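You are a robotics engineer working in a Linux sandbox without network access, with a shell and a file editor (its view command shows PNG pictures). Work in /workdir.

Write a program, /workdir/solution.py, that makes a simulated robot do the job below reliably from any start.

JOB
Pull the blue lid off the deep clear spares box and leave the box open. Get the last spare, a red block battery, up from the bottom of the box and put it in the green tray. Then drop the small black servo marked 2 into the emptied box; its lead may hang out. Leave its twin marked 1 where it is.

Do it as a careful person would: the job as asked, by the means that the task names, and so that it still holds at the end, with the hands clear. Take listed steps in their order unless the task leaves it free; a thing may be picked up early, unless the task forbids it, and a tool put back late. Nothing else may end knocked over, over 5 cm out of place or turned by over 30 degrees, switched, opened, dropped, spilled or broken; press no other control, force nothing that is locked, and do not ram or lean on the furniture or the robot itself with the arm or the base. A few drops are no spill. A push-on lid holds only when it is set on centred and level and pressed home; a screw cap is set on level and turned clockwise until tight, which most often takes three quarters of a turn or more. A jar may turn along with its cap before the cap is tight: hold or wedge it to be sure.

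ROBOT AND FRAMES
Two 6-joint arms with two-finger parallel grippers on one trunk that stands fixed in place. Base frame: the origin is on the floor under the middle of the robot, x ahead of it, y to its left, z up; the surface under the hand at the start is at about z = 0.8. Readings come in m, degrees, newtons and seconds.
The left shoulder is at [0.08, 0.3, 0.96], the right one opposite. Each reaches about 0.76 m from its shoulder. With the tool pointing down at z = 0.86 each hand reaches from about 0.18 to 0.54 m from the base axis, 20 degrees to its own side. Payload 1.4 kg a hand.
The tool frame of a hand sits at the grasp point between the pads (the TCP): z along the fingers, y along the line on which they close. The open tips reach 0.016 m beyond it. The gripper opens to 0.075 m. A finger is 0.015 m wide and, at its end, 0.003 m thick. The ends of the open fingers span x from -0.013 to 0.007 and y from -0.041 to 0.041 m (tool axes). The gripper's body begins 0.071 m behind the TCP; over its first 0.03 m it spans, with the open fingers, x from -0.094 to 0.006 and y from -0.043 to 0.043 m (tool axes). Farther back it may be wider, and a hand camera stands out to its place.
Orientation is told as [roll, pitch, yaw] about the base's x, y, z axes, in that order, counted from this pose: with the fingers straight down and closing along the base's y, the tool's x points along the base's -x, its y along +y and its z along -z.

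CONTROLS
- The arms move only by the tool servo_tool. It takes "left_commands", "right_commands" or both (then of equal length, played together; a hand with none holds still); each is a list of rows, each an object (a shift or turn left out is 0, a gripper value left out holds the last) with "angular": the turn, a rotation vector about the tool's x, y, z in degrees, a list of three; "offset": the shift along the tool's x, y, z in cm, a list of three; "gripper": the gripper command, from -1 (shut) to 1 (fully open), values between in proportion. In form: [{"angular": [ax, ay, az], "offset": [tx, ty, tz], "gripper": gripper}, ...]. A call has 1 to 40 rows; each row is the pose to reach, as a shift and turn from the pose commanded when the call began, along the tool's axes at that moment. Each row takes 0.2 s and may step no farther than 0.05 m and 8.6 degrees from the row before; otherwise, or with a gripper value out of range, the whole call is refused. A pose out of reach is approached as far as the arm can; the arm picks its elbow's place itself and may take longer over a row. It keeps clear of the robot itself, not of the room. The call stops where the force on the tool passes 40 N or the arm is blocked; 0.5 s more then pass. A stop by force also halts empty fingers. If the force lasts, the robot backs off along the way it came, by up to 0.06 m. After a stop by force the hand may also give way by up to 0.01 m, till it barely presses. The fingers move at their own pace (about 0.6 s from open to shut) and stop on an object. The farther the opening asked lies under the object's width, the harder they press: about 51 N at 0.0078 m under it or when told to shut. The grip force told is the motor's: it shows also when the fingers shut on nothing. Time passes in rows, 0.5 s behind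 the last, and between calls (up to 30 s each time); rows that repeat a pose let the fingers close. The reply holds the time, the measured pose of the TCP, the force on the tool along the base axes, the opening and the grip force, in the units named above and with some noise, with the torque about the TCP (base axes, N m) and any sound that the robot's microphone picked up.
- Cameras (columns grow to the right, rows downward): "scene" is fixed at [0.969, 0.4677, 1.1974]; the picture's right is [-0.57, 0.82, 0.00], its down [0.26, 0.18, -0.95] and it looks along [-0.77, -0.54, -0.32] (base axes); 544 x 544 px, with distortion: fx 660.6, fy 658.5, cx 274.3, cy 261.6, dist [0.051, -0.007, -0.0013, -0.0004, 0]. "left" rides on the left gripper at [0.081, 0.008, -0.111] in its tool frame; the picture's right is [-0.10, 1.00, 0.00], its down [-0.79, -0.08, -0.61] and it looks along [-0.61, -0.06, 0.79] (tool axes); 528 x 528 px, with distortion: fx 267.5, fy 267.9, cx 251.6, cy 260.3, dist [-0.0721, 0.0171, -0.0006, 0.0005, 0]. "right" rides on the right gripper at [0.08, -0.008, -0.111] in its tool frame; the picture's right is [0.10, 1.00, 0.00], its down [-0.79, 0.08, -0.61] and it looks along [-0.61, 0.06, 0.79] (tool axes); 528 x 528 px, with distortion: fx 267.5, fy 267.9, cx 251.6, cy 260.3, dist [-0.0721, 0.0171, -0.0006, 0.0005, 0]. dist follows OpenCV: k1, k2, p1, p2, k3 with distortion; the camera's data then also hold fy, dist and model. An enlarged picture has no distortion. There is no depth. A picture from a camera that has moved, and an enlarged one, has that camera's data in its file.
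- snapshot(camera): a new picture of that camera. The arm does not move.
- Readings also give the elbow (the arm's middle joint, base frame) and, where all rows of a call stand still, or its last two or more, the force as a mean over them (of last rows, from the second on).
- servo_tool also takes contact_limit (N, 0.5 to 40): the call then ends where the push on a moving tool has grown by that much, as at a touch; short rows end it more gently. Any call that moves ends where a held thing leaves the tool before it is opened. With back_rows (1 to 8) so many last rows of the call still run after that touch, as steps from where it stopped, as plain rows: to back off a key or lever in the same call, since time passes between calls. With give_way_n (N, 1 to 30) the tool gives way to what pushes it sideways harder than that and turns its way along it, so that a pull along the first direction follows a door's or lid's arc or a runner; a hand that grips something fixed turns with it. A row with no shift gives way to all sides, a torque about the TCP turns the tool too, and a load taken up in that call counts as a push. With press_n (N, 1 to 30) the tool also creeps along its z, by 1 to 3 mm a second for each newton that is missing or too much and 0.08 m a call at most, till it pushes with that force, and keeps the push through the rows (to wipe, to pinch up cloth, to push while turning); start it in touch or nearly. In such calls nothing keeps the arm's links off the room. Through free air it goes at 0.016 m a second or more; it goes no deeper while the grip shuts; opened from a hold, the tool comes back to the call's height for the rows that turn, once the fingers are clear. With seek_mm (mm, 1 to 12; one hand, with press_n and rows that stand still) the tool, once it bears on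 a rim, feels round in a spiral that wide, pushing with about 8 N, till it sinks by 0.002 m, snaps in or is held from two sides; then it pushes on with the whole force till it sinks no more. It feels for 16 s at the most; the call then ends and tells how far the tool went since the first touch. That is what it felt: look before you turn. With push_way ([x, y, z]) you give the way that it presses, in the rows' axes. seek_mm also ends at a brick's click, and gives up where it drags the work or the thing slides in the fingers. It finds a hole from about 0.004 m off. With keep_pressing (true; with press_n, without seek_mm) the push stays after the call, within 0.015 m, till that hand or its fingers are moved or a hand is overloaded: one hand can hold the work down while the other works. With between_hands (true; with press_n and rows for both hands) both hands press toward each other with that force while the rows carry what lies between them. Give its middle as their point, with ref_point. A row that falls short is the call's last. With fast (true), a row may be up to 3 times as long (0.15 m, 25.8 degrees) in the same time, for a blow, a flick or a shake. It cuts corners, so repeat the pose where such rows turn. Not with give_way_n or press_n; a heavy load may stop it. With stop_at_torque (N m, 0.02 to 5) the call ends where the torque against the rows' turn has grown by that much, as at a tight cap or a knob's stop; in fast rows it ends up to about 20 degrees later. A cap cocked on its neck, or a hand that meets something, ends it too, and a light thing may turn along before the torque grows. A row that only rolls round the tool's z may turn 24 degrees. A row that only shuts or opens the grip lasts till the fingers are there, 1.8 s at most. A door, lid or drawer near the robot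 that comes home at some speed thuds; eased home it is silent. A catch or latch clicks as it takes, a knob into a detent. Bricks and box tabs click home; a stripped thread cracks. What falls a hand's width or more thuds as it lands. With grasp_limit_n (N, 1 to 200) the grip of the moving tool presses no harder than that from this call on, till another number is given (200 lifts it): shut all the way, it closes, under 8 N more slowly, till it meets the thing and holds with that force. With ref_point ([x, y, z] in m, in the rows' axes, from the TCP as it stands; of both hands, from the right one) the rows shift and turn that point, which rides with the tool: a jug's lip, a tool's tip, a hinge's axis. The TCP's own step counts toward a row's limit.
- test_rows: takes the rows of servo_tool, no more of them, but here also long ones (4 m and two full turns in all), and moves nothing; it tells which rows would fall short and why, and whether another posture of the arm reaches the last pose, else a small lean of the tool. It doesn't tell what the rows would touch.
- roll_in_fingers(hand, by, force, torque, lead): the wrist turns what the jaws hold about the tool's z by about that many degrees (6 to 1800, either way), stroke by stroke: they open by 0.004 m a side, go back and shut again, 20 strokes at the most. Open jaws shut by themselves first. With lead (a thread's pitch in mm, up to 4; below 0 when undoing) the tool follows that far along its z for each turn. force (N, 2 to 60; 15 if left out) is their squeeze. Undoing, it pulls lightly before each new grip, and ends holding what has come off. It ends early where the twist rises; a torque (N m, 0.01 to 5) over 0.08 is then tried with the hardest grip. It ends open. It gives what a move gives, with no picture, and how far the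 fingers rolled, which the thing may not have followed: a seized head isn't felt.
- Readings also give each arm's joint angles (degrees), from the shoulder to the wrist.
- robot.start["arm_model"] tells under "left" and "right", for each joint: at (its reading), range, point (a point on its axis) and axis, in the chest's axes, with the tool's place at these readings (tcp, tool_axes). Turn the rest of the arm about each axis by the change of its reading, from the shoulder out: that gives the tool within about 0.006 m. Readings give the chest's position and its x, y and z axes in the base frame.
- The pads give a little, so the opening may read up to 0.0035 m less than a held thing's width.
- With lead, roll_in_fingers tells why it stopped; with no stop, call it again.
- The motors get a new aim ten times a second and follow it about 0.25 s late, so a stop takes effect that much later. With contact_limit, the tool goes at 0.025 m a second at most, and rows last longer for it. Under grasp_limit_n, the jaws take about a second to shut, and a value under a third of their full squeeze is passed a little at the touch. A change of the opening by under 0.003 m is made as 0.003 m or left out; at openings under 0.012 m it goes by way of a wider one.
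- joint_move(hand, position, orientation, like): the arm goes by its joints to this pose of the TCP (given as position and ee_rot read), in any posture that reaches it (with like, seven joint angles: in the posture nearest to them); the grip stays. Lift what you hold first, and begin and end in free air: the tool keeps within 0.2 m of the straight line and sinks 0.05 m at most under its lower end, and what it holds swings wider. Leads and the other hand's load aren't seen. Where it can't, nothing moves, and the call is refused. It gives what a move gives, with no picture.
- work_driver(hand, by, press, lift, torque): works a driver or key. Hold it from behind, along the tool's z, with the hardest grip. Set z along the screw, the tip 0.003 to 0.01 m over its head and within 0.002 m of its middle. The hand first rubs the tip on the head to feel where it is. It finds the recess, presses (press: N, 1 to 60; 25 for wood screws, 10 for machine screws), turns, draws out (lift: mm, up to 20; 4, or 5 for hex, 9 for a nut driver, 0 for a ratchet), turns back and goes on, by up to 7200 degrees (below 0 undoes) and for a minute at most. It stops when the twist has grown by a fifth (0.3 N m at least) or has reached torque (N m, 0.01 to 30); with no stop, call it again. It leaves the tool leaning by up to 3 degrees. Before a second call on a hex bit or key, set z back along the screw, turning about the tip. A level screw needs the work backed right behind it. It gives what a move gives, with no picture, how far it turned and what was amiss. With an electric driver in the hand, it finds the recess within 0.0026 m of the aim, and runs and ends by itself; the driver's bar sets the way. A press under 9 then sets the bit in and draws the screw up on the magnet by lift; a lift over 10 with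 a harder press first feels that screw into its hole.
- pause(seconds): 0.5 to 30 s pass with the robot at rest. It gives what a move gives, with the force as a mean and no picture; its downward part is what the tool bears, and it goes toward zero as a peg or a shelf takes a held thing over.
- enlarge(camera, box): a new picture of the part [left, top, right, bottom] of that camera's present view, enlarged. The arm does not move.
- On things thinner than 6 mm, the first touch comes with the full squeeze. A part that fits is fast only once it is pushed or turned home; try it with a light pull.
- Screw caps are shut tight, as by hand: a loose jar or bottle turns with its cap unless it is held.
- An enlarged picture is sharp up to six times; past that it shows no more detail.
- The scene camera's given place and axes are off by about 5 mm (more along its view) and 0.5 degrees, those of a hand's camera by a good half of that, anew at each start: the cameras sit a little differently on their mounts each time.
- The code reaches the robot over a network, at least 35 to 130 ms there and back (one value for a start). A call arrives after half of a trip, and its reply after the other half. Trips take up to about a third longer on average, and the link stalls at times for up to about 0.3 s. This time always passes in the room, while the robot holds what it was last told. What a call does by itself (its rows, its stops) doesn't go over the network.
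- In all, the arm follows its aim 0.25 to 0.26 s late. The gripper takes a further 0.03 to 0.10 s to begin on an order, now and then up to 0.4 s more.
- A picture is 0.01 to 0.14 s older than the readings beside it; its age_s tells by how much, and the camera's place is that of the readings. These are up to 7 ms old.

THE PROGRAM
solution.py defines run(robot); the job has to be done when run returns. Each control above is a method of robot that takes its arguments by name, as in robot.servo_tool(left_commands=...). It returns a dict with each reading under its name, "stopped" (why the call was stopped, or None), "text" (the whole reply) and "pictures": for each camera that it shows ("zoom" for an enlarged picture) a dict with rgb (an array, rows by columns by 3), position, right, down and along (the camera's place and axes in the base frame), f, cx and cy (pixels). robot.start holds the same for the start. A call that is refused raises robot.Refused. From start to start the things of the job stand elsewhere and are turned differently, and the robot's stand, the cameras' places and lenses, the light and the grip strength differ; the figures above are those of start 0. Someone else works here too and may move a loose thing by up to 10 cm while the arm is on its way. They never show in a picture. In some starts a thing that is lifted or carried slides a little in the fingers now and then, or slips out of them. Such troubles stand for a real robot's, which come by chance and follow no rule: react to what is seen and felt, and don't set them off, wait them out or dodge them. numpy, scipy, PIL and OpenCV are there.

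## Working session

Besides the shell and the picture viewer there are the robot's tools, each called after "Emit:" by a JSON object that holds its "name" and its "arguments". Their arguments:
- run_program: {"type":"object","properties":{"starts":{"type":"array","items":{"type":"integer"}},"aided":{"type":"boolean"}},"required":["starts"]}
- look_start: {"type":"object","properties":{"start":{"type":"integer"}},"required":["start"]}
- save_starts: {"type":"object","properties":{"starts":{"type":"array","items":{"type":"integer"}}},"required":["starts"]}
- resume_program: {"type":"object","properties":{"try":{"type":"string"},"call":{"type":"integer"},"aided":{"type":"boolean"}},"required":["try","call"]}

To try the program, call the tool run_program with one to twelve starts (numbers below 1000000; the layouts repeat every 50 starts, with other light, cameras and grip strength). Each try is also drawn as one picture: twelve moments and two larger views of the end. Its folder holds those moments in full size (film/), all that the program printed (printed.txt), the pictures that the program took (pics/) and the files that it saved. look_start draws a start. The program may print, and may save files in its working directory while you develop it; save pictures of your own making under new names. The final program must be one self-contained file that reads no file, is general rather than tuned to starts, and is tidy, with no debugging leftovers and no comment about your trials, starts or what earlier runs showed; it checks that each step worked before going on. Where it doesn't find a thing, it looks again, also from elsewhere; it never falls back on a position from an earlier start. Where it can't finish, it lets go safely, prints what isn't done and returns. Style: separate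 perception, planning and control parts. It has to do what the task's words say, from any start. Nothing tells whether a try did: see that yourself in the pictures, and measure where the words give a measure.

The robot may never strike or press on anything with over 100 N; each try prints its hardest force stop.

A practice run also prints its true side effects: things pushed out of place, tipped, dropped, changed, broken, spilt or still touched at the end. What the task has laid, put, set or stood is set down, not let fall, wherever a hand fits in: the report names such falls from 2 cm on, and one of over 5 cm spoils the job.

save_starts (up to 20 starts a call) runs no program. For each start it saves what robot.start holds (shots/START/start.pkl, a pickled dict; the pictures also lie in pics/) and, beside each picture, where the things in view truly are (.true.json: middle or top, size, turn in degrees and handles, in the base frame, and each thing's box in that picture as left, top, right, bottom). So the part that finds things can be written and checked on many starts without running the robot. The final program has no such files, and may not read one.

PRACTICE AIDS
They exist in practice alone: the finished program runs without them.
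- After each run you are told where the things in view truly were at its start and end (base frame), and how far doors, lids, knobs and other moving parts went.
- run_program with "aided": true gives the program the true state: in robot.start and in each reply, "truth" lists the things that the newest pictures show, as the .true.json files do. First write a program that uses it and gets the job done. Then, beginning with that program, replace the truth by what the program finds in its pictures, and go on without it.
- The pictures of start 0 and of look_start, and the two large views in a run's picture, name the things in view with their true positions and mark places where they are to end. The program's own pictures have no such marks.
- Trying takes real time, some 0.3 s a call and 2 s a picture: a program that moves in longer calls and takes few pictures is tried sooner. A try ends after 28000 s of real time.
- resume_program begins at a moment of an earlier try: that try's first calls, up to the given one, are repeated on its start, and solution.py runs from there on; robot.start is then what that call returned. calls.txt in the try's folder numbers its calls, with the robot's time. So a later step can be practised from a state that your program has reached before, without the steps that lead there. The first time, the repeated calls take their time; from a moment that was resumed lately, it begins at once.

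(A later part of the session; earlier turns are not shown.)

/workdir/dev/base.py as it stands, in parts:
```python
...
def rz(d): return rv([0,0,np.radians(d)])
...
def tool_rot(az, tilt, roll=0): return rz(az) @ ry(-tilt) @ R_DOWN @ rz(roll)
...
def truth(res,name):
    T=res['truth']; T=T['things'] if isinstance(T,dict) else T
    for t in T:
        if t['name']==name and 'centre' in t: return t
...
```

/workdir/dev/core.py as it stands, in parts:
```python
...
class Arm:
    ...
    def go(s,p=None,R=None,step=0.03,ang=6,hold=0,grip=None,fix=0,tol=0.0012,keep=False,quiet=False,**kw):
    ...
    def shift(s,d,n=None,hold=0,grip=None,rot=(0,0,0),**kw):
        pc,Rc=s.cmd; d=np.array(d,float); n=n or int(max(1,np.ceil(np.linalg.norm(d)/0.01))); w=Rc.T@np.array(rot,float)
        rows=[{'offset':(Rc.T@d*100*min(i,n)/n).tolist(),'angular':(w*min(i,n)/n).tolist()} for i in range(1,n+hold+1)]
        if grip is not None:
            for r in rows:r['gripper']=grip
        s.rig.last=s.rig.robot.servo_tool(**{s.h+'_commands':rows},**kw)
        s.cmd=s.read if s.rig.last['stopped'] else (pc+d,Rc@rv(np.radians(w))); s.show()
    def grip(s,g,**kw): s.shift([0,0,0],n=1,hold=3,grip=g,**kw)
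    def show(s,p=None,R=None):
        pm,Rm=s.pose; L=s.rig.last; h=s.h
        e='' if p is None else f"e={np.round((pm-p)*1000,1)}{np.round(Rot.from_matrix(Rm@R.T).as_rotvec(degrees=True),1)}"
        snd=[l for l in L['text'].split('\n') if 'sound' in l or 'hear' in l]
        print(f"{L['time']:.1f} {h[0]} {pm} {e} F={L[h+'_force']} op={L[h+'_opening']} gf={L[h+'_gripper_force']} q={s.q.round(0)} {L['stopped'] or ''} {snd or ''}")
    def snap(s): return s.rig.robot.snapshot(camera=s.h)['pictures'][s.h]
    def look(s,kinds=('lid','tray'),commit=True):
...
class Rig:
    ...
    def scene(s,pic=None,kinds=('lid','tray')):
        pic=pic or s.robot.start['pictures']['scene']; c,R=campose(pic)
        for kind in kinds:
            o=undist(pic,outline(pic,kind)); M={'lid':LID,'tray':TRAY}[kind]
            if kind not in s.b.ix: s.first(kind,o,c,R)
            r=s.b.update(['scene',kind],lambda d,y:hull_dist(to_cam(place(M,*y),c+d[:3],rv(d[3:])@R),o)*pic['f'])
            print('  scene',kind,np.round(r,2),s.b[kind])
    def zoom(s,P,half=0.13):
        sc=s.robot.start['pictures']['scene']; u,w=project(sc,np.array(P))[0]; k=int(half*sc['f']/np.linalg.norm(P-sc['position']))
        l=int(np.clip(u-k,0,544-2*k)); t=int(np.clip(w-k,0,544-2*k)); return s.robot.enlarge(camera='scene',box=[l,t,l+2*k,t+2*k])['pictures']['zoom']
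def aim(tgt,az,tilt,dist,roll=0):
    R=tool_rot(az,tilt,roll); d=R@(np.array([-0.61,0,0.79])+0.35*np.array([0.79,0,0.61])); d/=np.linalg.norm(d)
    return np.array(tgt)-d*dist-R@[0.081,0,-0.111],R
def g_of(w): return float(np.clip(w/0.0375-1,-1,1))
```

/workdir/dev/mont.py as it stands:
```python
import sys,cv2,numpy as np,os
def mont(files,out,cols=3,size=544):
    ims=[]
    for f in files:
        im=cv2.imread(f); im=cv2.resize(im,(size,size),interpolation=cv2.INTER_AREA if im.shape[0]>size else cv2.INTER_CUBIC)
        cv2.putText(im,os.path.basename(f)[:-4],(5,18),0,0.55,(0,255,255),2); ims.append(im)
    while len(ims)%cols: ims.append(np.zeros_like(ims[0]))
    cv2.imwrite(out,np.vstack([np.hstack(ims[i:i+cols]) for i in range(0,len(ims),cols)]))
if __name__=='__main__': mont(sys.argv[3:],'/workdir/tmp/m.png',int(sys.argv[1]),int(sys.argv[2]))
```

```bash
cd /workdir; P=runs/010_start0; head -32 $P/printed.txt | cut -c1-220; ls $P/pics/*.png | tr '\n' ' '
```

```text
  scene lid [0.09 0.9 ] [ 0.3718 -0.159  89.9963]
  scene tray [0.23 0.64] [ 0.3747  0.1122 52.4735]
  look left lid 110 [0.12 5.44] [ 0.3735 -0.1606 90.0176] [ 0.2  4.5 -5.   6.7  2.7  0.1] [0.01 0.02 0.03 0.04 0.04 0.  ]
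  look left tray 41 [0.05 0.57] [ 0.3779  0.1115 52.5928] [ 0.2  4.9 -5.8  7.5  2.7  0.5] [0.01 0.01 0.03 0.05 0.04 0.  ]
  look left lid 116 [0.09 2.99] [ 0.3721 -0.1566 90.16  ] [ 0.2  3.5 -3.4  6.3  2.6  0.3] [ 0.13  0.01  0.11  0.08 -0.09  0.  ]
  look right lid 167 [0.08 6.79] [ 0.3767 -0.1547 90.4211] [-1.1 -3.5  3.4 -2.2  0.2  4.2] [-0.07 -0.07  0.01  0.05  0.    0.02]
  look right lid 166 [ 0.13 11.69] [ 0.3817 -0.1513 90.3822] [-1.  -2.2  2.2 -2.6  0.2  4. ] [-0.03  0.14 -0.09 -0.21  0.23 -0.16]
20.1 r [ 0.3799 -0.2548  0.842 ] e=[ 2.5 -0.1  2. ][-0.8 -0.6  0.3] F=[-2.3, 0.0, 2.3] op=0.0749 gf=0.1 q=[-13.  31. 112.  48.  58.  69.]  
20.9 r [ 0.3778 -0.2537  0.8401] e=[0.4 0.9 0.1][ 0.  -0.2 -0.1] F=[0.0, -0.5, 2.8] op=0.0749 gf=0.1 q=[-13.  31. 113.  48.  58.  69.]  
  look right lid 195 [0.2  3.89] [ 0.3833 -0.1509 90.3985] [-0.8 -0.9  0.6 -1.5  0.4  4.3] [ 0.02  0.2  -0.11 -0.2   0.15 -0.11]
23.2 r [ 0.3819 -0.2477  0.8209] e=[-2.1 -1.8  0.9][-0.2 -0.  -0.3] F=[-3.3, 0.7, 2.3] op=0.0749 gf=0.1 q=[-12.  32. 115.  43.  58.  70.]  
24.0 r [ 0.3809 -0.2462  0.8186] e=[-3.  -0.3 -1.4][-0.   0.5 -0.2] F=[-2.6, 0.9, 1.4] op=0.0749 gf=0.0 q=[-12.  33. 115.  43.  58.  70.]  
24.8 r [ 0.3851 -0.2456  0.8196] e=[ 1.2  0.3 -0.4][ 0.3 -0.1 -0.1] F=[-3.8, 1.2, 2.2] op=0.0749 gf=0.1 q=[-12.  33. 114.  43.  57.  70.]  
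26.3 r [ 0.3876 -0.2341  0.8188] e=[ 3.7 -3.2 -1.2][ 0.5  0.2 -0.4] F=[5.3, -3.2, -3.0] op=0.0749 gf=0.1 q=[-10.  33. 115.  41.  57.  73.]  
27.4 r [ 0.3861 -0.229   0.8185] e=[ 2.3  1.8 -1.5][ 0.4 -0.2  0.2] F=[2.8, -3.2, -0.9] op=0.0749 gf=0.1 q=[ -9.  33. 115.  40.  57.  73.]  
28.6 r [ 0.3858 -0.2192  0.8182] e=[ 2.  -0.3 -1.8][ 0.4 -0.1  0.1] F=[2.2, -2.8, -0.2] op=0.0749 gf=0.1 q=[ -7.  32. 116.  39.  56.  75.]  
29.5 r [ 0.3834 -0.2164  0.8186] e=[-0.4  2.5 -1.4][0.3 0.2 0.3] F=[3.3, -1.2, -2.1] op=0.0749 gf=0.1 q=[ -7.  32. 117.  39.  57.  76.]  
  look right lid 237 [0.07 0.88] [ 0.3831 -0.1505 90.3558] [-0.8 -0.8  0.6 -1.4  0.3  4.3] [-0.06  0.21 -0.04 -0.12  0.1  -0.08]
32.9 r [ 0.3809 -0.2162  0.8181]  F=[2.6, -0.8, -2.0] op=0.0 gf=35.1 q=[ -7.  32. 117.  39.  57.  76.]  
  look right lid 209 [ 2.26 15.09] [ 0.3831 -0.1505 90.3609] [-0.8 -0.8  0.5 -1.4  0.4  4.3] [-0.09  0.18 -0.28 -0.28  0.22 -0.11]
36.0 l [ 0.3422 -0.1439  0.9078] e=[2.1 1.9 2.8][ 0.3 -0.5  0.3] F=[-5.1, 7.8, -1.4] op=0.0296 gf=0.1 q=[ 53.  29.  90.  16.  63. -28.]  
36.8 l [ 0.3423 -0.147   0.9094] e=[ 2.3 -1.2  4.4][-0.6 -0.5  0.1] F=[-1.0, 3.2, 0.4] op=0.0296 gf=0.1 q=[ 53.  29.  90.  15.  63. -28.]  
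  look left lid 147 [ 0.74 41.31] [ 0.3855 -0.1516 89.742 ] [-1.8  4.9 -5.4  6.7  1.1 -1.7] [ 0.23  0.35 -0.33 -0.56 -0.33  0.08]
39.0 l [ 0.3393 -0.1646  0.8881] e=[-3.1  1.8 -1.9][-0.2  0.8 -0.5] F=[-2.8, 5.4, -0.5] op=0.0296 gf=0.0 q=[ 55.  33.  88.  15.  63. -26.]  
39.8 l [ 0.3434 -0.1674  0.8916] e=[ 1.  -1.   1.6][-0.4 -0.  -0.1] F=[-3.5, 4.4, 0.5] op=0.0296 gf=0.1 q=[ 55.  33.  87.  15.  64. -26.]  
40.7 l [ 0.3439 -0.1677  0.8923] e=[ 1.5 -1.2  2.3][-0.1 -0.4  0.1] F=[-0.4, 3.0, 0.5] op=0.0296 gf=0.0 q=[ 55.  33.  87.  15.  65. -26.]  
43.5 l [ 0.3445 -0.1687  0.8805]  F=[0.3, -0.1, 0.8] op=0.0296 gf=0.0 q=[ 55.  34.  88.  13.  65. -26.] stopped in row 10 (left hand): the force on the tool changed by as much as was asked; the commanded pose now lies on
45.4 l [ 0.3439 -0.1688  0.8803]  F=[0.9, -0.3, 0.6] op=0.0106 gf=51.2 q=[ 55.  34.  88.  13.  65. -26.]  
46.8 l [ 0.3426 -0.1675  0.8812]  F=[-1.5, 2.5, -2.5] op=0.0106 gf=50.8 q=[ 55.  34.  88.  14.  65. -26.]  
46.8 r [ 0.3853 -0.2184  0.8186]  F=[0.2, 0.4, -0.5] op=0.0 gf=35.1 q=[ -7.  32. 117.  39.  57.  76.]  
[0.38, -0.126, 0.86]
48.2 l [ 0.3406 -0.1644  0.8833]  F=[-0.8, 1.7, -3.1] op=0.0106 gf=51.5 q=[ 55.  34.  87.  16.  65. -26.]  
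runs/010_start0/pics/000_left.png runs/010_start0/pics/000_right.png runs/010_start0/pics/000_scene.png runs/010_start0/pics/005_left.png runs/010_start0/pics/008_left.png runs/010_start0/pics/013_right.png runs/010_start0/pics/017_right.png runs/010_start0/pics/021_right.png runs/010_start0/pics/026_right.png runs/010_start0/pics/027_zoom.png runs/010_start0/pics/034_right.png runs/010_start0/pics/035_zoom.png runs/010_start0/pics/039_right.png runs/010_start0/pics/040_zoom.png runs/010_start0/pics/044_left.png runs/010_start0/pics/049_left.png runs/010_start0/pics/050_right.png runs/010_start0/pics/052_right.png runs/010_start0/pics/053_zoom.png runs/010_start0/pics/056_right.png runs/010_start0/pics/058_zoom.png runs/010_start0/pics/060_zoom.png runs/010_start0/pics/062_zoom.png runs/010_start0/pics/065_zoom.png runs/010_start0/pics/067_zoom.png 
```

```bash
cd /workdir; P=runs/010_start0/pics; python3 dev/mont.py 3 520 $P/026_right.png $P/034_right.png $P/039_right.png $P/027_zoom.png $P/035_zoom.png $P/040_zoom.png $P/049_left.png $P/053_zoom.png $P/067_zoom.png
```

```text
(no output)
```

View /workdir/tmp/m.png

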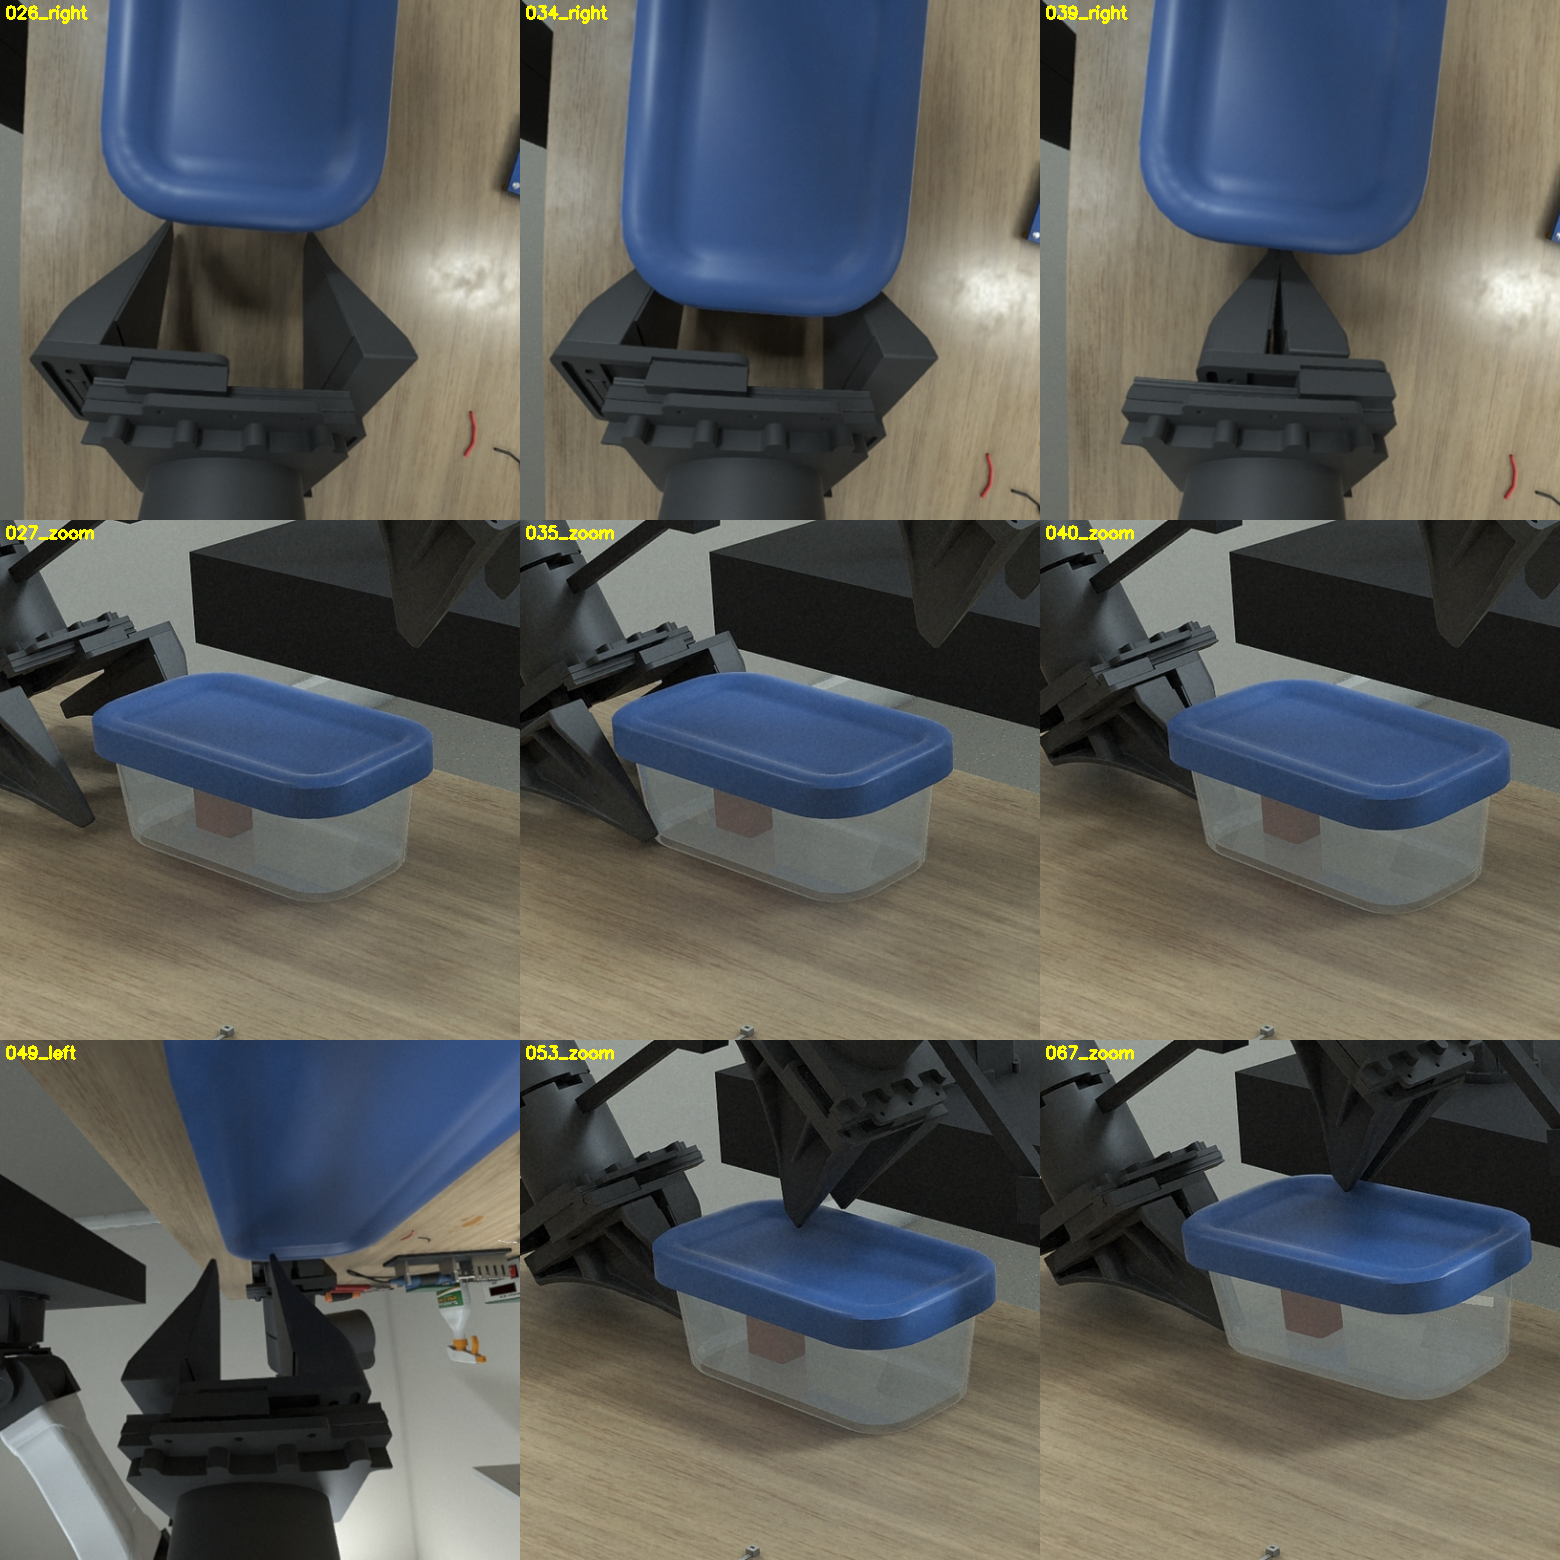

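```bash
cd /workdir; cat > dev/e7.py <<'EOF'
def run(robot):
    g=Rig(robot); g.scene(); A=g.R; B=g.L
    x,y,_=g.b['lid']
    def tr():
        r=robot.snapshot(camera='right'); print('   true lid',truth(r,'lid')['centre'])
    A.go([0.36,-0.30,0.96],tool_rot(0,5),quiet=True); A.go(*aim([x,y-.08,.86],0,10,.25),quiet=True); A.look()
    x,y,yaw=g.b['lid']; yaw-=90; F=rz(yaw); C=np.array([x,y,0])
    R=tool_rot(-90+yaw,-36)
    A.go(C+F@[0,-0.11,0.93],R,quiet=True); A.look()
    A.go(C+F@[0,-0.10,0.84],R,fix=1); A.look()
    x,y,yaw=g.b['lid']; yaw-=90; F=rz(yaw); C=np.array([x,y,0]); R=tool_rot(-90+yaw,-36)
    A.go(C+F@[0,-0.085,0.818],R,fix=2,keep=True)
    for u in(0.074,0.068,0.062,0.056,0.05):
        A.go(C+F@[0,-u,0.818],R,fix=1,keep=True,step=.004); tr(); g.zoom(np.array([x,y-.06,0.83]),.06)
    A.grip(-1,grasp_limit_n=8); tr(); g.zoom(np.array([x,y-.06,0.83]),.06)
    A.grip(-1,grasp_limit_n=200); tr(); g.zoom(np.array([x,y-.06,0.83]),.06)
    A.shift([0,0,0.02]); tr(); g.zoom(np.array([x,y-.06,0.83]),.06)
EOF
cat dev/base.py dev/sil.py dev/core.py dev/e7.py > solution.py
```

```text
(no output)
```

Emit:
{"name": "run_program", "arguments": {"starts": [0], "aided": true}}

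```text
start 0: the program ran to its end; ended at 29 s after 41 calls; force stops 0; side effects: tub is still touched; picture: runs/011_start0/film.png
truly, at the start (base frame, m): spares box middle [0.38, -0.15, 0.83], turned -90.0 degrees; block battery middle [0.38, -0.18, 0.828], turned -90.0 degrees; passed parts tray top [0.386, 0.12, 0.803], turned 52.0 degrees; number two micro servo middle [0.635, 0.048, 0.806], turned -39.0 degrees; lid middle [0.38, -0.15, 0.859], turned -90.0 degrees; brass standoff middle [0.547, 0.333, 0.802], turned -50.0 degrees; wire offcut middle [0.55, -0.361, 0.801], turned -80.0 degrees; passed parts tray middle [0.386, 0.12, 0.811], turned 52.0 degrees; small nylon gear middle [0.58, 0.27, 0.804], turned -90.0 degrees; wire offcut middle [0.585, -0.381, 0.801], turned -30.0 degrees; splitter board middle [0.565, -0.175, 0.804], turned -102.0 degrees; splitter board middle [0.64, -0.25, 0.804], turned -82.0 degrees; power bank middle [0.561, 0.087, 0.807], turned -84.0 degrees; big speed controller middle [0.635, 0.129, 0.805], turned -63.0 degrees; motor wire middle [0.621, 0.089, 0.803]; capacitor wire middle [0.636, 0.106, 0.803]
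truly, at the end (base frame, m): spares box middle [0.37, -0.138, 0.84], turned -90.0 degrees; block battery middle [0.37, -0.168, 0.838], turned -90.0 degrees; passed parts tray top [0.386, 0.12, 0.803], turned 52.0 degrees; number two micro servo middle [0.635, 0.048, 0.806], turned -39.0 degrees; lid middle [0.371, -0.137, 0.869], turned -90.0 degrees; brass standoff middle [0.547, 0.333, 0.802], turned -50.0 degrees; passed parts tray middle [0.386, 0.12, 0.811], turned 52.0 degrees; splitter board middle [0.565, -0.175, 0.804], turned -102.0 degrees; small nylon gear middle [0.58, 0.27, 0.804], turned -90.0 degrees; wire offcut middle [0.55, -0.361, 0.801], turned -80.0 degrees; cable tie middle [0.566, -0.035, 0.802], turned 91.0 degrees; power bank middle [0.561, 0.087, 0.807], turned -84.0 degrees; wire offcut middle [0.585, -0.381, 0.801], turned -30.0 degrees; big speed controller middle [0.635, 0.129, 0.805], turned -63.0 degrees; servo lead middle [0.617, -0.013, 0.803]; motor wire middle [0.621, 0.089, 0.803]
 1.5][-0.7 -0.7 -0. ] F=[-1.6, -0.1, 2.5] op=0.0749 gf=0.0 q=[-15.  31. 114.  48.  55.  66.]  
11.3 r [ 0.3767 -0.2563  0.8383] e=[-1.7  0.6 -1.7][-0.3  0.2  0.3] F=[-4.0, 0.6, 1.3] op=0.0749 gf=0.1 q=[-14.  32. 114.  48.  55.  66.]  
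  look right lid 189 [0.17 2.16] [ 0.3875 -0.1533 90.0758] [-1.1 -0.1 -0.5 -1.   0.5  4.2] [-0.14  0.1  -0.09 -0.13  0.04 -0.13]
13.5 r [ 0.3901 -0.2385  0.8194] e=[ 2.5 -0.3  1.4][-0.  -0.1  0.4] F=[-2.9, 0.3, 1.9] op=0.0749 gf=0.0 q=[-11.  35. 114.  42.  54.  70.]  
14.3 r [ 0.3882 -0.2376  0.8175] e=[ 0.6  0.7 -0.5][ 0.2 -0.  -0.1] F=[4.1, -3.0, -0.2] op=0.0749 gf=0.0 q=[-11.  34. 115.  41.  54.  71.]  
15.5 r [ 0.3901 -0.2313  0.8178] e=[ 2.6 -4.1 -0.2][ 0.5 -0.1 -1.2] F=[3.1, -4.3, -0.5] op=0.0749 gf=0.0 q=[-10.  34. 116.  39.  54.  73.]  
16.6 r [ 0.388  -0.2257  0.8174] e=[ 0.5  1.5 -0.6][ 0.3 -0.1 -0.3] F=[2.3, -3.4, 0.8] op=0.0749 gf=0.1 q=[ -9.  34. 117.  39.  54.  74.]  
   true lid [0.38, -0.15, 0.859]
17.9 r [ 0.3877 -0.2196  0.8175] e=[ 0.2  1.7 -0.5][0.4 0.1 0. ] F=[1.5, -5.7, 3.5] op=0.0749 gf=0.1 q=[ -8.  33. 117.  38.  54.  74.]  
18.8 r [ 0.3874 -0.2197  0.8175] e=[-0.1  1.6 -0.5][0.3 0.  0. ] F=[2.7, -2.7, 0.7] op=0.0749 gf=0.1 q=[ -8.  33. 117.  38.  54.  74.]  
   true lid [0.38, -0.15, 0.859]
20.1 r [ 0.3882 -0.2173  0.8176] e=[ 0.6 -2.1 -0.4][ 0.5 -0.  -0.4] F=[3.8, -4.3, 1.1] op=0.0749 gf=0.1 q=[ -8.  33. 117.  37.  53.  75.]  
20.9 r [ 0.387  -0.2136  0.8174] e=[-0.5  1.7 -0.6][ 0.1 -0.2  0.2] F=[-0.5, -1.7, 0.6] op=0.0749 gf=0.0 q=[ -7.  33. 118.  37.  54.  76.]  
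   true lid [0.379, -0.148, 0.859]
22.2 r [ 0.3867 -0.2067  0.8175] e=[-0.8  2.6 -0.5][ 0.  -0.3  0.7] F=[3.1, -4.0, -0.7] op=0.0749 gf=0.0 q=[ -6.  33. 118.  36.  54.  76.]  
23.1 r [ 0.3864 -0.2069  0.8177] e=[-1.1  2.3 -0.3][ 0.1 -0.1  0.4] F=[3.8, -1.2, -1.5] op=0.0749 gf=0.1 q=[ -6.  33. 118.  36.  54.  77.]  
   true lid [0.377, -0.142, 0.859]
24.2 r [ 0.3868 -0.2038  0.8179] e=[-0.7 -0.5 -0.1][-0.   0.2 -0.1] F=[2.5, -3.5, -1.1] op=0.0749 gf=0.2 q=[ -5.  32. 118.  36.  54.  78.]  
   true lid [0.378, -0.14, 0.86]
25.9 r [ 0.3864 -0.2025  0.8177]  F=[1.4, -1.6, 0.1] op=0.0745 gf=10.1 q=[ -5.  32. 118.  36.  54.  78.]  
   true lid [0.378, -0.138, 0.859]
27.6 r [ 0.3864 -0.2025  0.8177]  F=[2.9, -1.8, 0.1] op=0.0737 gf=48.2 q=[ -5.  32. 118.  36.  54.  78.]  
   true lid [0.378, -0.138, 0.859]
28.9 r [ 0.3789 -0.2021  0.8292]  F=[0.4, -1.2, -4.5] op=0.0737 gf=48.1 q=[ -5.  30. 118.  40.  55.  78.]  
   true lid [0.371, -0.137, 0.869]
```

```bash
cd /workdir; P=runs/011_start0/pics; ls $P/*.png | xargs -n1 basename | tr '\n' ' '; Z=($(ls $P/*zoom.png)); R=($(ls $P/*right.png)); python3 dev/mont.py 3 520 ${Z[1]} ${Z[3]} ${Z[4]} ${Z[6]} ${Z[7]} ${R[-2]}
```

```text
000_left.png 000_right.png 000_scene.png 004_right.png 008_right.png 012_right.png 018_right.png 019_zoom.png 023_right.png 024_zoom.png 027_right.png 028_zoom.png 031_right.png 032_zoom.png 035_right.png 036_zoom.png 038_right.png 039_zoom.png 041_right.png 042_zoom.png 044_right.png 045_zoom.png 
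```

View /workdir/tmp/m.png

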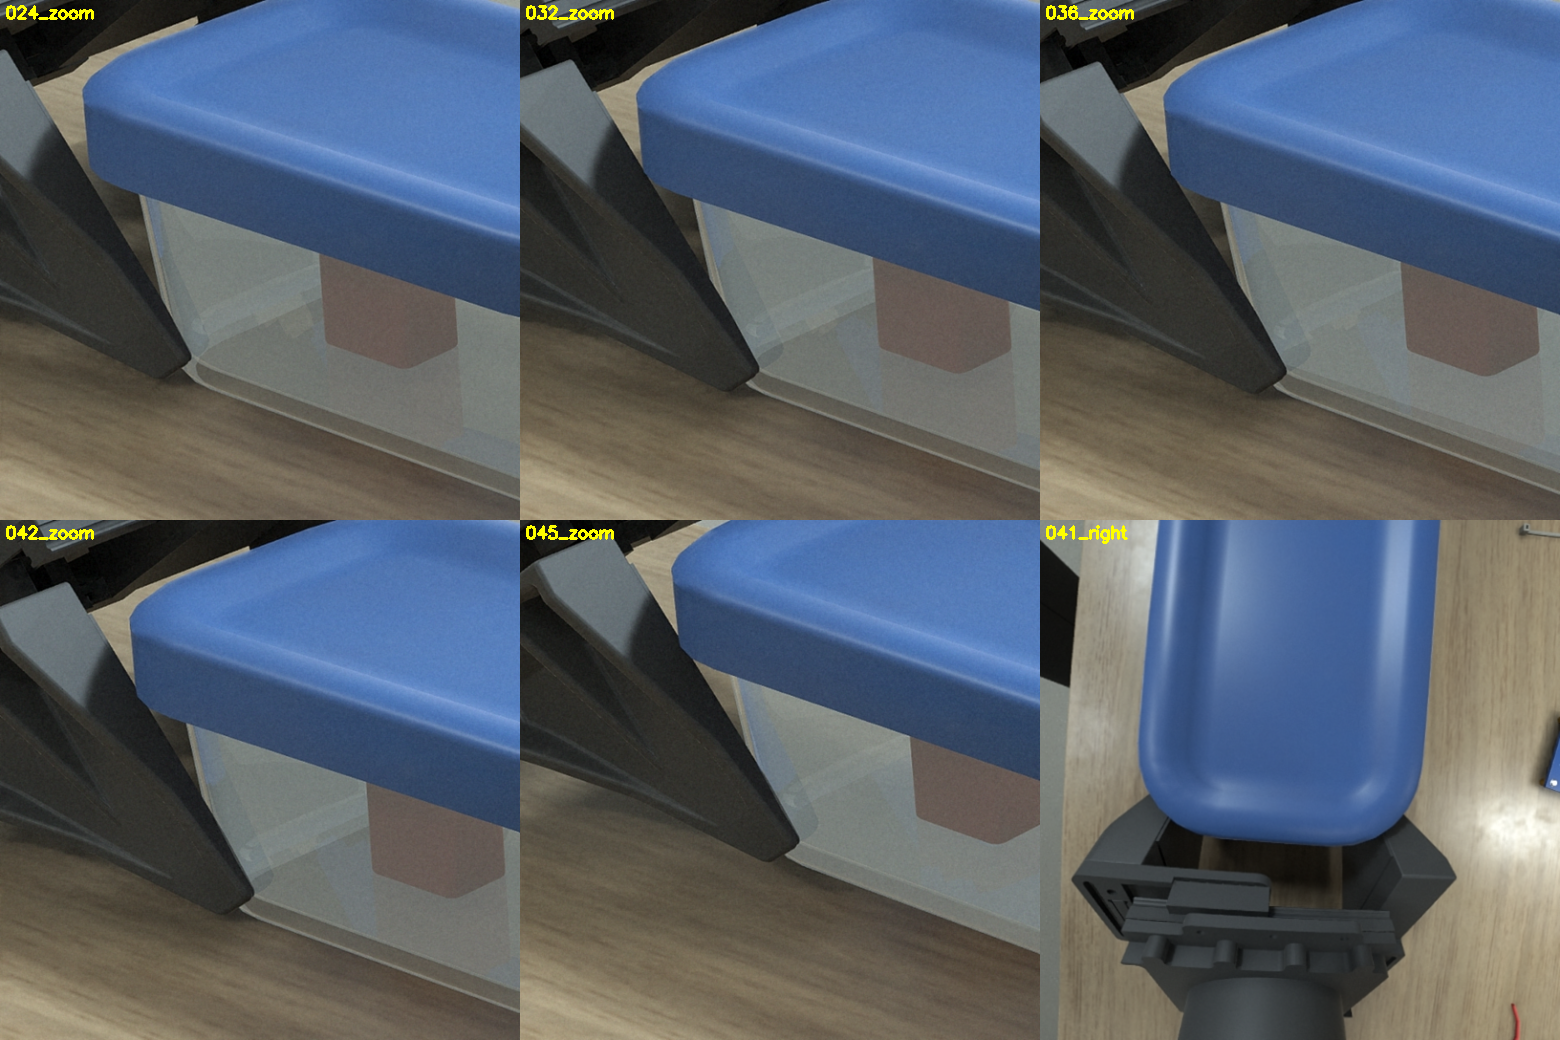

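```bash
cd /workdir; cat > dev/e8.py <<'EOF'
def loosen(g,kind,sd):
    i=g.b.ix[kind]; g.b.P[i,i]+=np.square(sd)
def frame(g):
    x,y,yaw=g.b['lid']; yaw=(yaw)%180-90; return np.array([x,y,0]),rz(yaw),yaw
def run(robot):
    g=Rig(robot); g.scene(); A=g.R; B=g.L
    x,y,_=g.b['lid']
    def tr():
        r=g.zoom(np.array([x,y,0.85]),.11); r=robot.snapshot(camera='right'); print('   true lid',truth(r,'lid')['centre'],truth(r,'spares box') and truth(r,'spares box')['centre'])
    B.go([0.36,0.30,0.96],tool_rot(0,5),quiet=True); B.go(*aim([x,y,.86],-45,30,.30),quiet=True); B.look()
    B.go(*aim([x,y+.04,.86],-80,40,.25),quiet=True); B.look()
    A.go([0.36,-0.30,0.96],tool_rot(0,5),quiet=True); A.go(*aim([x,y-.08,.86],0,10,.25),quiet=True); A.look()
    C,F,yaw=frame(g); R=tool_rot(-90+yaw,-36)
    A.go(C+F@[0,-0.11,0.93],R,quiet=True); A.look()
    A.go(C+F@[0,-0.10,0.84],R,fix=1,quiet=True); A.look()
    C,F,yaw=frame(g); R=tool_rot(-90+yaw,-36)
    A.go(C+F@[0,-0.085,0.818],R,fix=2,keep=True)
    A.go(C+F@[0,-0.053,0.818],R,fix=1,keep=True,step=.004)
    A.grip(-1); loosen(g,'lid',[.01,.01,3]); A.look()
    C,F,yaw=frame(g)
    R=tool_rot(-90+yaw,45); P=C+F@[-0.043,-0.03,0]
    B.go(P+F@[0,0.03,0.915],R,grip=g_of(0.03),fix=1); B.look()
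    C,F,yaw=frame(g); P=C+F@[-0.043,-0.03,0]
    B.go(P+[0,0,0.89],R,fix=2,keep=True); B.snap(); A.snap()
    B.shift([0,0,-0.03],n=10,contact_limit=6); tr()
    B.grip(-1); A.snap()
    for i in range(8):
        B.shift([0,0,0.01],n=3); A.show(); tr()
EOF
cat dev/base.py dev/sil.py dev/core.py dev/e8.py > solution.py
```

```text
(no output)
```

Emit:
{"name": "run_program", "arguments": {"starts": [0], "aided": true}}

```text
start 0: the program ran to its end; ended at 53 s after 63 calls; force stops 0; side effects: tub is still touched; picture: runs/012_start0/film.png
truly, at the start (base frame, m): spares box middle [0.38, -0.15, 0.83], turned -90.0 degrees; block battery middle [0.38, -0.18, 0.828], turned -90.0 degrees; passed parts tray top [0.386, 0.12, 0.803], turned 52.0 degrees; number two micro servo middle [0.635, 0.048, 0.806], turned -39.0 degrees; lid middle [0.38, -0.15, 0.859], turned -90.0 degrees; brass standoff middle [0.547, 0.333, 0.802], turned -50.0 degrees; wire offcut middle [0.55, -0.361, 0.801], turned -80.0 degrees; passed parts tray middle [0.386, 0.12, 0.811], turned 52.0 degrees; small nylon gear middle [0.58, 0.27, 0.804], turned -90.0 degrees; wire offcut middle [0.585, -0.381, 0.801], turned -30.0 degrees; splitter board middle [0.565, -0.175, 0.804], turned -102.0 degrees; splitter board middle [0.64, -0.25, 0.804], turned -82.0 degrees; power bank middle [0.561, 0.087, 0.807], turned -84.0 degrees; big speed controller middle [0.635, 0.129, 0.805], turned -63.0 degrees; motor wire middle [0.621, 0.089, 0.803]; capacitor wire middle [0.636, 0.106, 0.803]
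truly, at the end (base frame, m): spares box middle [0.382, -0.138, 0.83], turned -93.0 degrees; block battery middle [0.381, -0.168, 0.828], turned -93.0 degrees; passed parts tray top [0.386, 0.12, 0.803], turned 52.0 degrees; number two micro servo middle [0.635, 0.048, 0.806], turned -39.0 degrees; lid middle [0.382, -0.138, 0.859], turned -93.0 degrees; splitter board middle [0.565, -0.175, 0.804], turned -102.0 degrees; wire offcut middle [0.55, -0.361, 0.801], turned -80.0 degrees; cable tie middle [0.566, -0.035, 0.802], turned 91.0 degrees; wire offcut middle [0.585, -0.381, 0.801], turned -30.0 degrees; servo lead middle [0.617, -0.013, 0.803]; passed parts tray middle [0.386, 0.12, 0.811], turned 52.0 degrees; power bank middle [0.561, 0.087, 0.807], turned -84.0 degrees; servo lead middle [0.684, 0.008, 0.804]; number two servo shaft middle [0.65, 0.057, 0.806], turned to 20.0 degrees (shut -90.0, open 90.0); number two servo plug middle [0.704, -0.014, 0.801], turned -28.0 degrees; motor wire middle [0.621, 0.089, 0.803]
truly, parts that move: number two servo shaft turns from -90 (shut) to 90 (open) degrees: 20 at the start, 20 to 20 on the way, 20 at the end
ed in row 3 (left hand): the force on the tool changed by as much as was asked (hand on the other arm); the commanded pose now lies on the row's line, as far along as the tool got 
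   true lid [0.382, -0.138, 0.859] [0.382, -0.138, 0.83]
40.2 l [ 0.342  -0.1652  0.8905]  F=[-0.3, -0.3, 0.4] op=0.0 gf=36.3 q=[ 54.  35.  84.  16.  61. -29.]  
41.6 l [ 0.3414 -0.1638  0.8932]  F=[-4.8, 3.9, -3.2] op=0.0 gf=36.1 q=[ 54.  35.  83.  17.  61. -29.]  
41.6 r [ 0.3834 -0.198   0.8177]  F=[-0.8, -0.9, -0.7] op=0.0737 gf=49.2 q=[ -5.  33. 118.  35.  53.  78.]  
   true lid [0.382, -0.138, 0.859] [0.382, -0.138, 0.83]
43.2 l [ 0.3407 -0.1644  0.8994]  F=[-0.6, 0.8, -3.3] op=0.0 gf=37.0 q=[ 55.  35.  82.  19.  61. -29.]  
43.2 r [ 0.3834 -0.1979  0.8177]  F=[0.2, 0.2, -0.1] op=0.0737 gf=49.2 q=[ -5.  33. 118.  35.  53.  78.]  
   true lid [0.382, -0.138, 0.859] [0.382, -0.138, 0.83]
44.7 l [ 0.3414 -0.1638  0.9089]  F=[1.5, -1.6, -1.9] op=0.0 gf=36.2 q=[ 54.  35.  80.  21.  61. -29.]  
44.7 r [ 0.3834 -0.1979  0.8177]  F=[0.0, 0.3, 0.3] op=0.0737 gf=49.7 q=[ -5.  33. 118.  35.  53.  78.]  
   true lid [0.382, -0.138, 0.859] [0.382, -0.138, 0.83]
46.2 l [ 0.3414 -0.1651  0.9195]  F=[0.1, -1.0, -2.8] op=0.0 gf=36.5 q=[ 54.  34.  78.  23.  61. -29.]  
46.2 r [ 0.3834 -0.1979  0.8177]  F=[0.7, -0.5, 0.6] op=0.0737 gf=49.5 q=[ -5.  33. 118.  35.  53.  78.]  
   true lid [0.382, -0.138, 0.859] [0.382, -0.138, 0.83]
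47.7 l [ 0.3415 -0.1644  0.9278]  F=[-0.1, 0.1, -1.6] op=0.0 gf=36.7 q=[ 54.  34.  77.  25.  61. -29.]  
47.7 r [ 0.3834 -0.1979  0.8177]  F=[-0.1, -0.5, -0.1] op=0.0737 gf=49.5 q=[ -5.  33. 118.  35.  53.  78.]  
   true lid [0.382, -0.138, 0.859] [0.382, -0.138, 0.83]
49.2 l [ 0.3419 -0.1636  0.9389]  F=[0.7, -1.5, -4.0] op=0.0 gf=36.7 q=[ 54.  34.  75.  28.  61. -29.]  
49.2 r [ 0.3834 -0.1979  0.8177]  F=[-0.2, -0.4, 0.5] op=0.0737 gf=49.4 q=[ -5.  33. 118.  35.  53.  78.]  
   true lid [0.382, -0.138, 0.859] [0.382, -0.138, 0.83]
50.8 l [ 0.3414 -0.1651  0.949 ]  F=[-0.5, 1.1, -2.1] op=0.0 gf=35.7 q=[ 54.  34.  73.  30.  61. -29.]  
50.8 r [ 0.3834 -0.1979  0.8177]  F=[-0.1, -0.9, 0.5] op=0.0737 gf=49.2 q=[ -5.  33. 118.  35.  53.  78.]  
   true lid [0.382, -0.138, 0.859] [0.382, -0.138, 0.83]
52.3 l [ 0.3419 -0.1659  0.9619]  F=[-4.0, 5.9, -4.1] op=0.0 gf=36.2 q=[ 54.  34.  70.  32.  61. -29.]  
52.3 r [ 0.3834 -0.1979  0.8177]  F=[1.5, 0.0, -0.2] op=0.0737 gf=48.9 q=[ -5.  33. 118.  35.  53.  78.]  
   true lid [0.382, -0.138, 0.859] [0.382, -0.138, 0.83]
```

```bash
cd /workdir; P=runs/012_start0/pics; sed -n 10,27p runs/012_start0/printed.txt | cut -c1-200; ls runs/012_start0/film; Z=($(ls $P/*zoom.png)); R=($(ls $P/*right.png)); L=($(ls $P/*left.png)); F=($(ls runs/012_start0/film/*.png));  python3 dev/mont.py 2 700 ${Z[0]} ${R[5]} ${L[-1]} ${F[8]}
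```

```text
24.5 r [ 0.3833 -0.2356  0.818 ] e=[-1.3 -0.5  0. ][ 0.1  0.4 -0.3] F=[-4.1, 0.5, 3.2] op=0.0749 gf=0.1 q=[-11.  34. 115.  41.  54.  71.]  
27.0 r [ 0.3894 -0.2095  0.8178] e=[ 5.1 -6.4 -0.2][-0.2 -0.3 -1.1] F=[3.2, -4.9, 0.6] op=0.0749 gf=0.0 q=[ -7.  33. 117.  36.  54.  78.]  
28.2 r [ 0.3866 -0.1998  0.8176] e=[ 2.2  3.4 -0.4][ 0.3 -0.5  0.1] F=[3.1, -2.2, 1.0] op=0.0749 gf=0.1 q=[ -5.  33. 118.  35.  53.  78.]  
29.8 r [ 0.3861 -0.199   0.8176]  F=[0.4, -1.0, 0.6] op=0.0737 gf=49.6 q=[ -5.  33. 118.  35.  53.  78.]  
  look right lid 244 [0.07 2.64] [ 0.3871 -0.1385 87.4762] [-0.7 -0.7  0.5 -1.4  0.4  4.4] [-0.02  0.14 -0.07 -0.12  0.14 -0.05]
32.6 l [ 0.3443 -0.1338  0.9176] e=[0.2 2.8 2.6][ 0.2 -0.2  0.7] F=[-4.1, 4.6, -0.6] op=0.0304 gf=0.0 q=[ 52.  28.  89.  19.  61. -31.]  
33.4 l [ 0.3443 -0.1369  0.9156] e=[ 0.1 -0.3  0.6][ 0.  -0.   0.2] F=[-3.4, 3.3, -0.3] op=0.0304 gf=0.1 q=[ 52.  29.  88.  19.  60. -31.]  
  look left lid 151 [0.09 3.64] [ 0.3851 -0.1372 87.5941] [-1.5  3.7 -3.9  7.   2.  -1.2] [-0.05  0.    0.11  0.19  0.05 -0.1 ]
35.8 l [ 0.3379 -0.1636  0.8894] e=[-3.   1.8 -0.6][ 0.1  0.2 -0.7] F=[-3.4, 4.7, -0.7] op=0.0304 gf=0.0 q=[ 55.  35.  85.  16.  61. -29.]  
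36.6 l [ 0.3405 -0.1661  0.8899] e=[-0.4 -0.7 -0.1][-0.1  0.2 -0.3] F=[-6.9, 9.1, -0.6] op=0.03 gf=0.1 q=[ 55.  35.  84.  16.  61. -29.]  
38.1 l [ 0.341  -0.1658  0.8904]  F=[0.7, 0.0, 1.2] op=0.0304 gf=0.0 q=[ 55.  35.  84.  16.  61. -29.] stopped in row 3 (left hand): the force on the tool changed by as much as was asked (hand on the 
   true lid [0.382, -0.138, 0.859] [0.382, -0.138, 0.83]
40.2 l [ 0.342  -0.1652  0.8905]  F=[-0.3, -0.3, 0.4] op=0.0 gf=36.3 q=[ 54.  35.  84.  16.  61. -29.]  
41.6 l [ 0.3414 -0.1638  0.8932]  F=[-4.8, 3.9, -3.2] op=0.0 gf=36.1 q=[ 54.  35.  83.  17.  61. -29.]  
41.6 r [ 0.3834 -0.198   0.8177]  F=[-0.8, -0.9, -0.7] op=0.0737 gf=49.2 q=[ -5.  33. 118.  35.  53.  78.]  
   true lid [0.382, -0.138, 0.859] [0.382, -0.138, 0.83]
43.2 l [ 0.3407 -0.1644  0.8994]  F=[-0.6, 0.8, -3.3] op=0.0 gf=37.0 q=[ 55.  35.  82.  19.  61. -29.]  
43.2 r [ 0.3834 -0.1979  0.8177]  F=[0.2, 0.2, -0.1] op=0.0737 gf=49.2 q=[ -5.  33. 118.  35.  53.  78.]  
00_0s.png
01_6s.png
02_12s.png
03_17s.png
04_23s.png
05_28s.png
06_28s.png
07_33s.png
08_40s.png
09_46s.png
10_52s.png
11_53s.png
```

View /workdir/tmp/m.png

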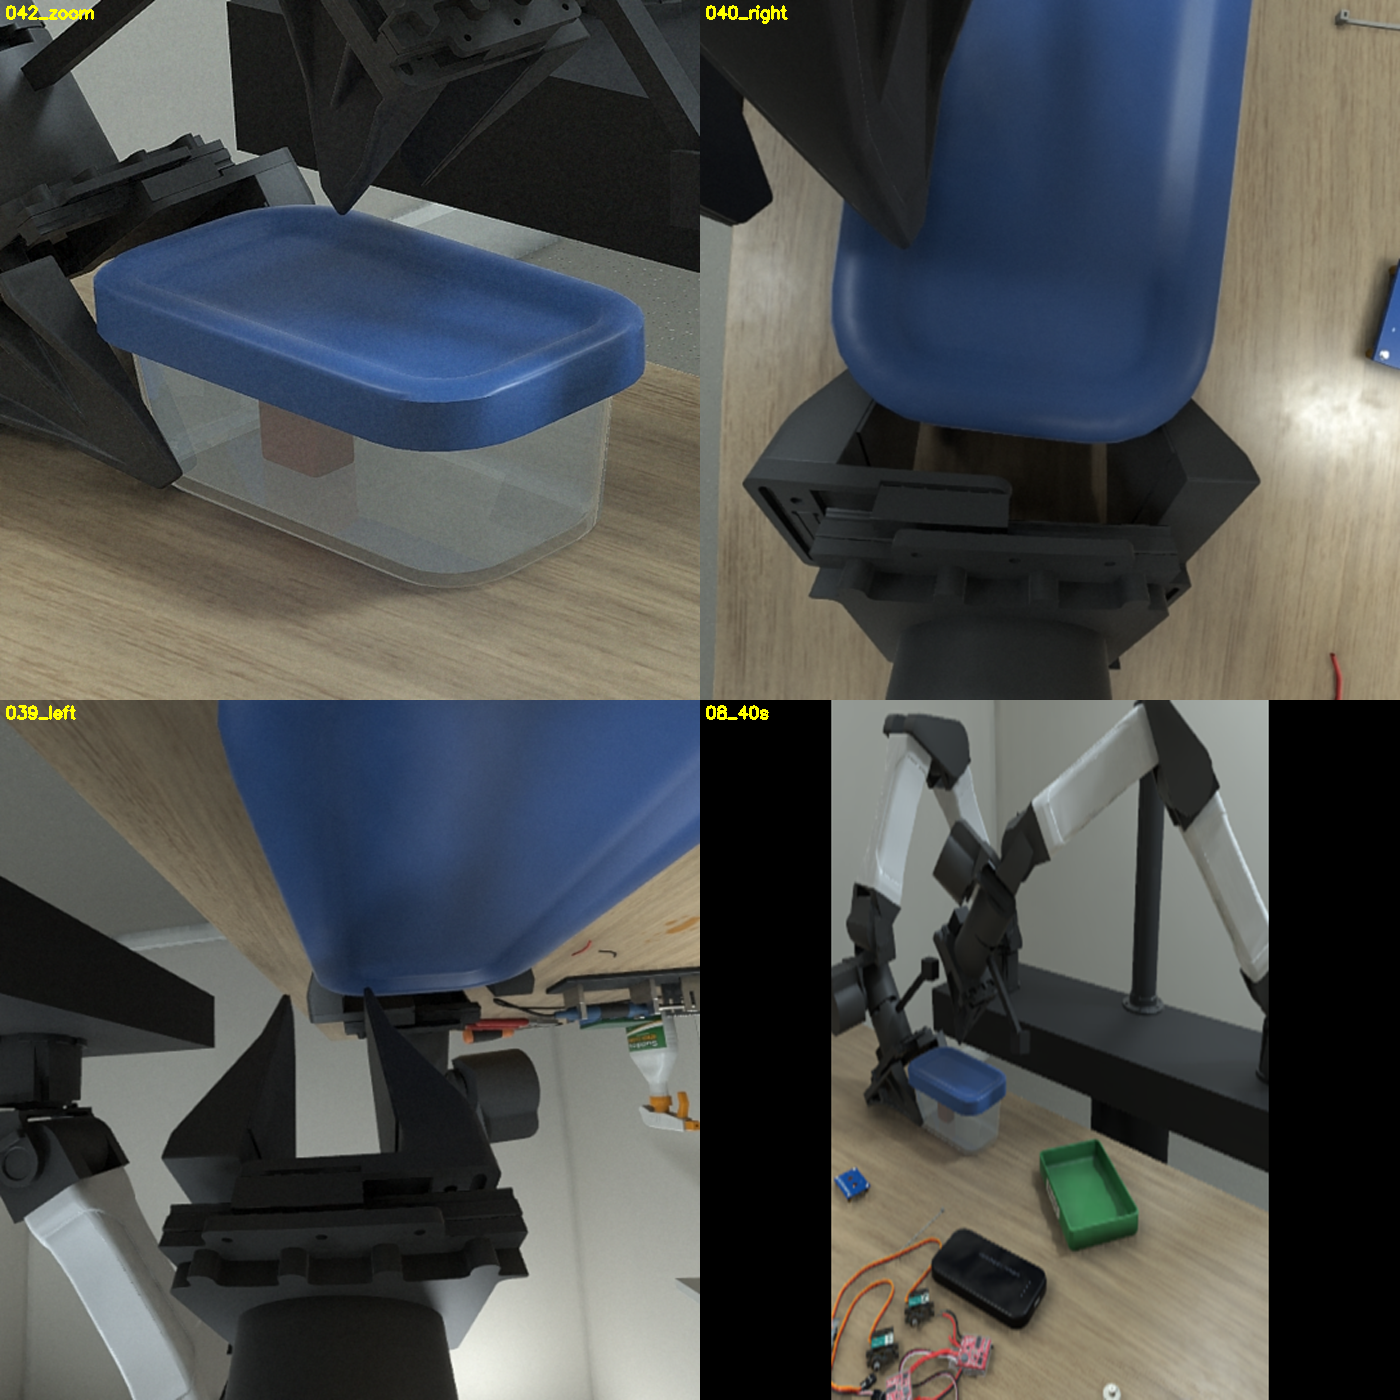

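```bash
cd /workdir; sed -i 's/R=tool_rot(-90+yaw,45); P=C+F@\[-0.043,-0.03,0\]/R=tool_rot(-90+yaw,48); P=C+F@[-0.043,-0.005,0]/; s/C,F,yaw=frame(g); P=C+F@\[-0.043,-0.03,0\]/C,F,yaw=frame(g); P=C+F@[-0.043,-0.005,0]/' dev/e8.py; cat dev/base.py dev/sil.py dev/core.py dev/e8.py > solution.py
```

```text
(no output)
```

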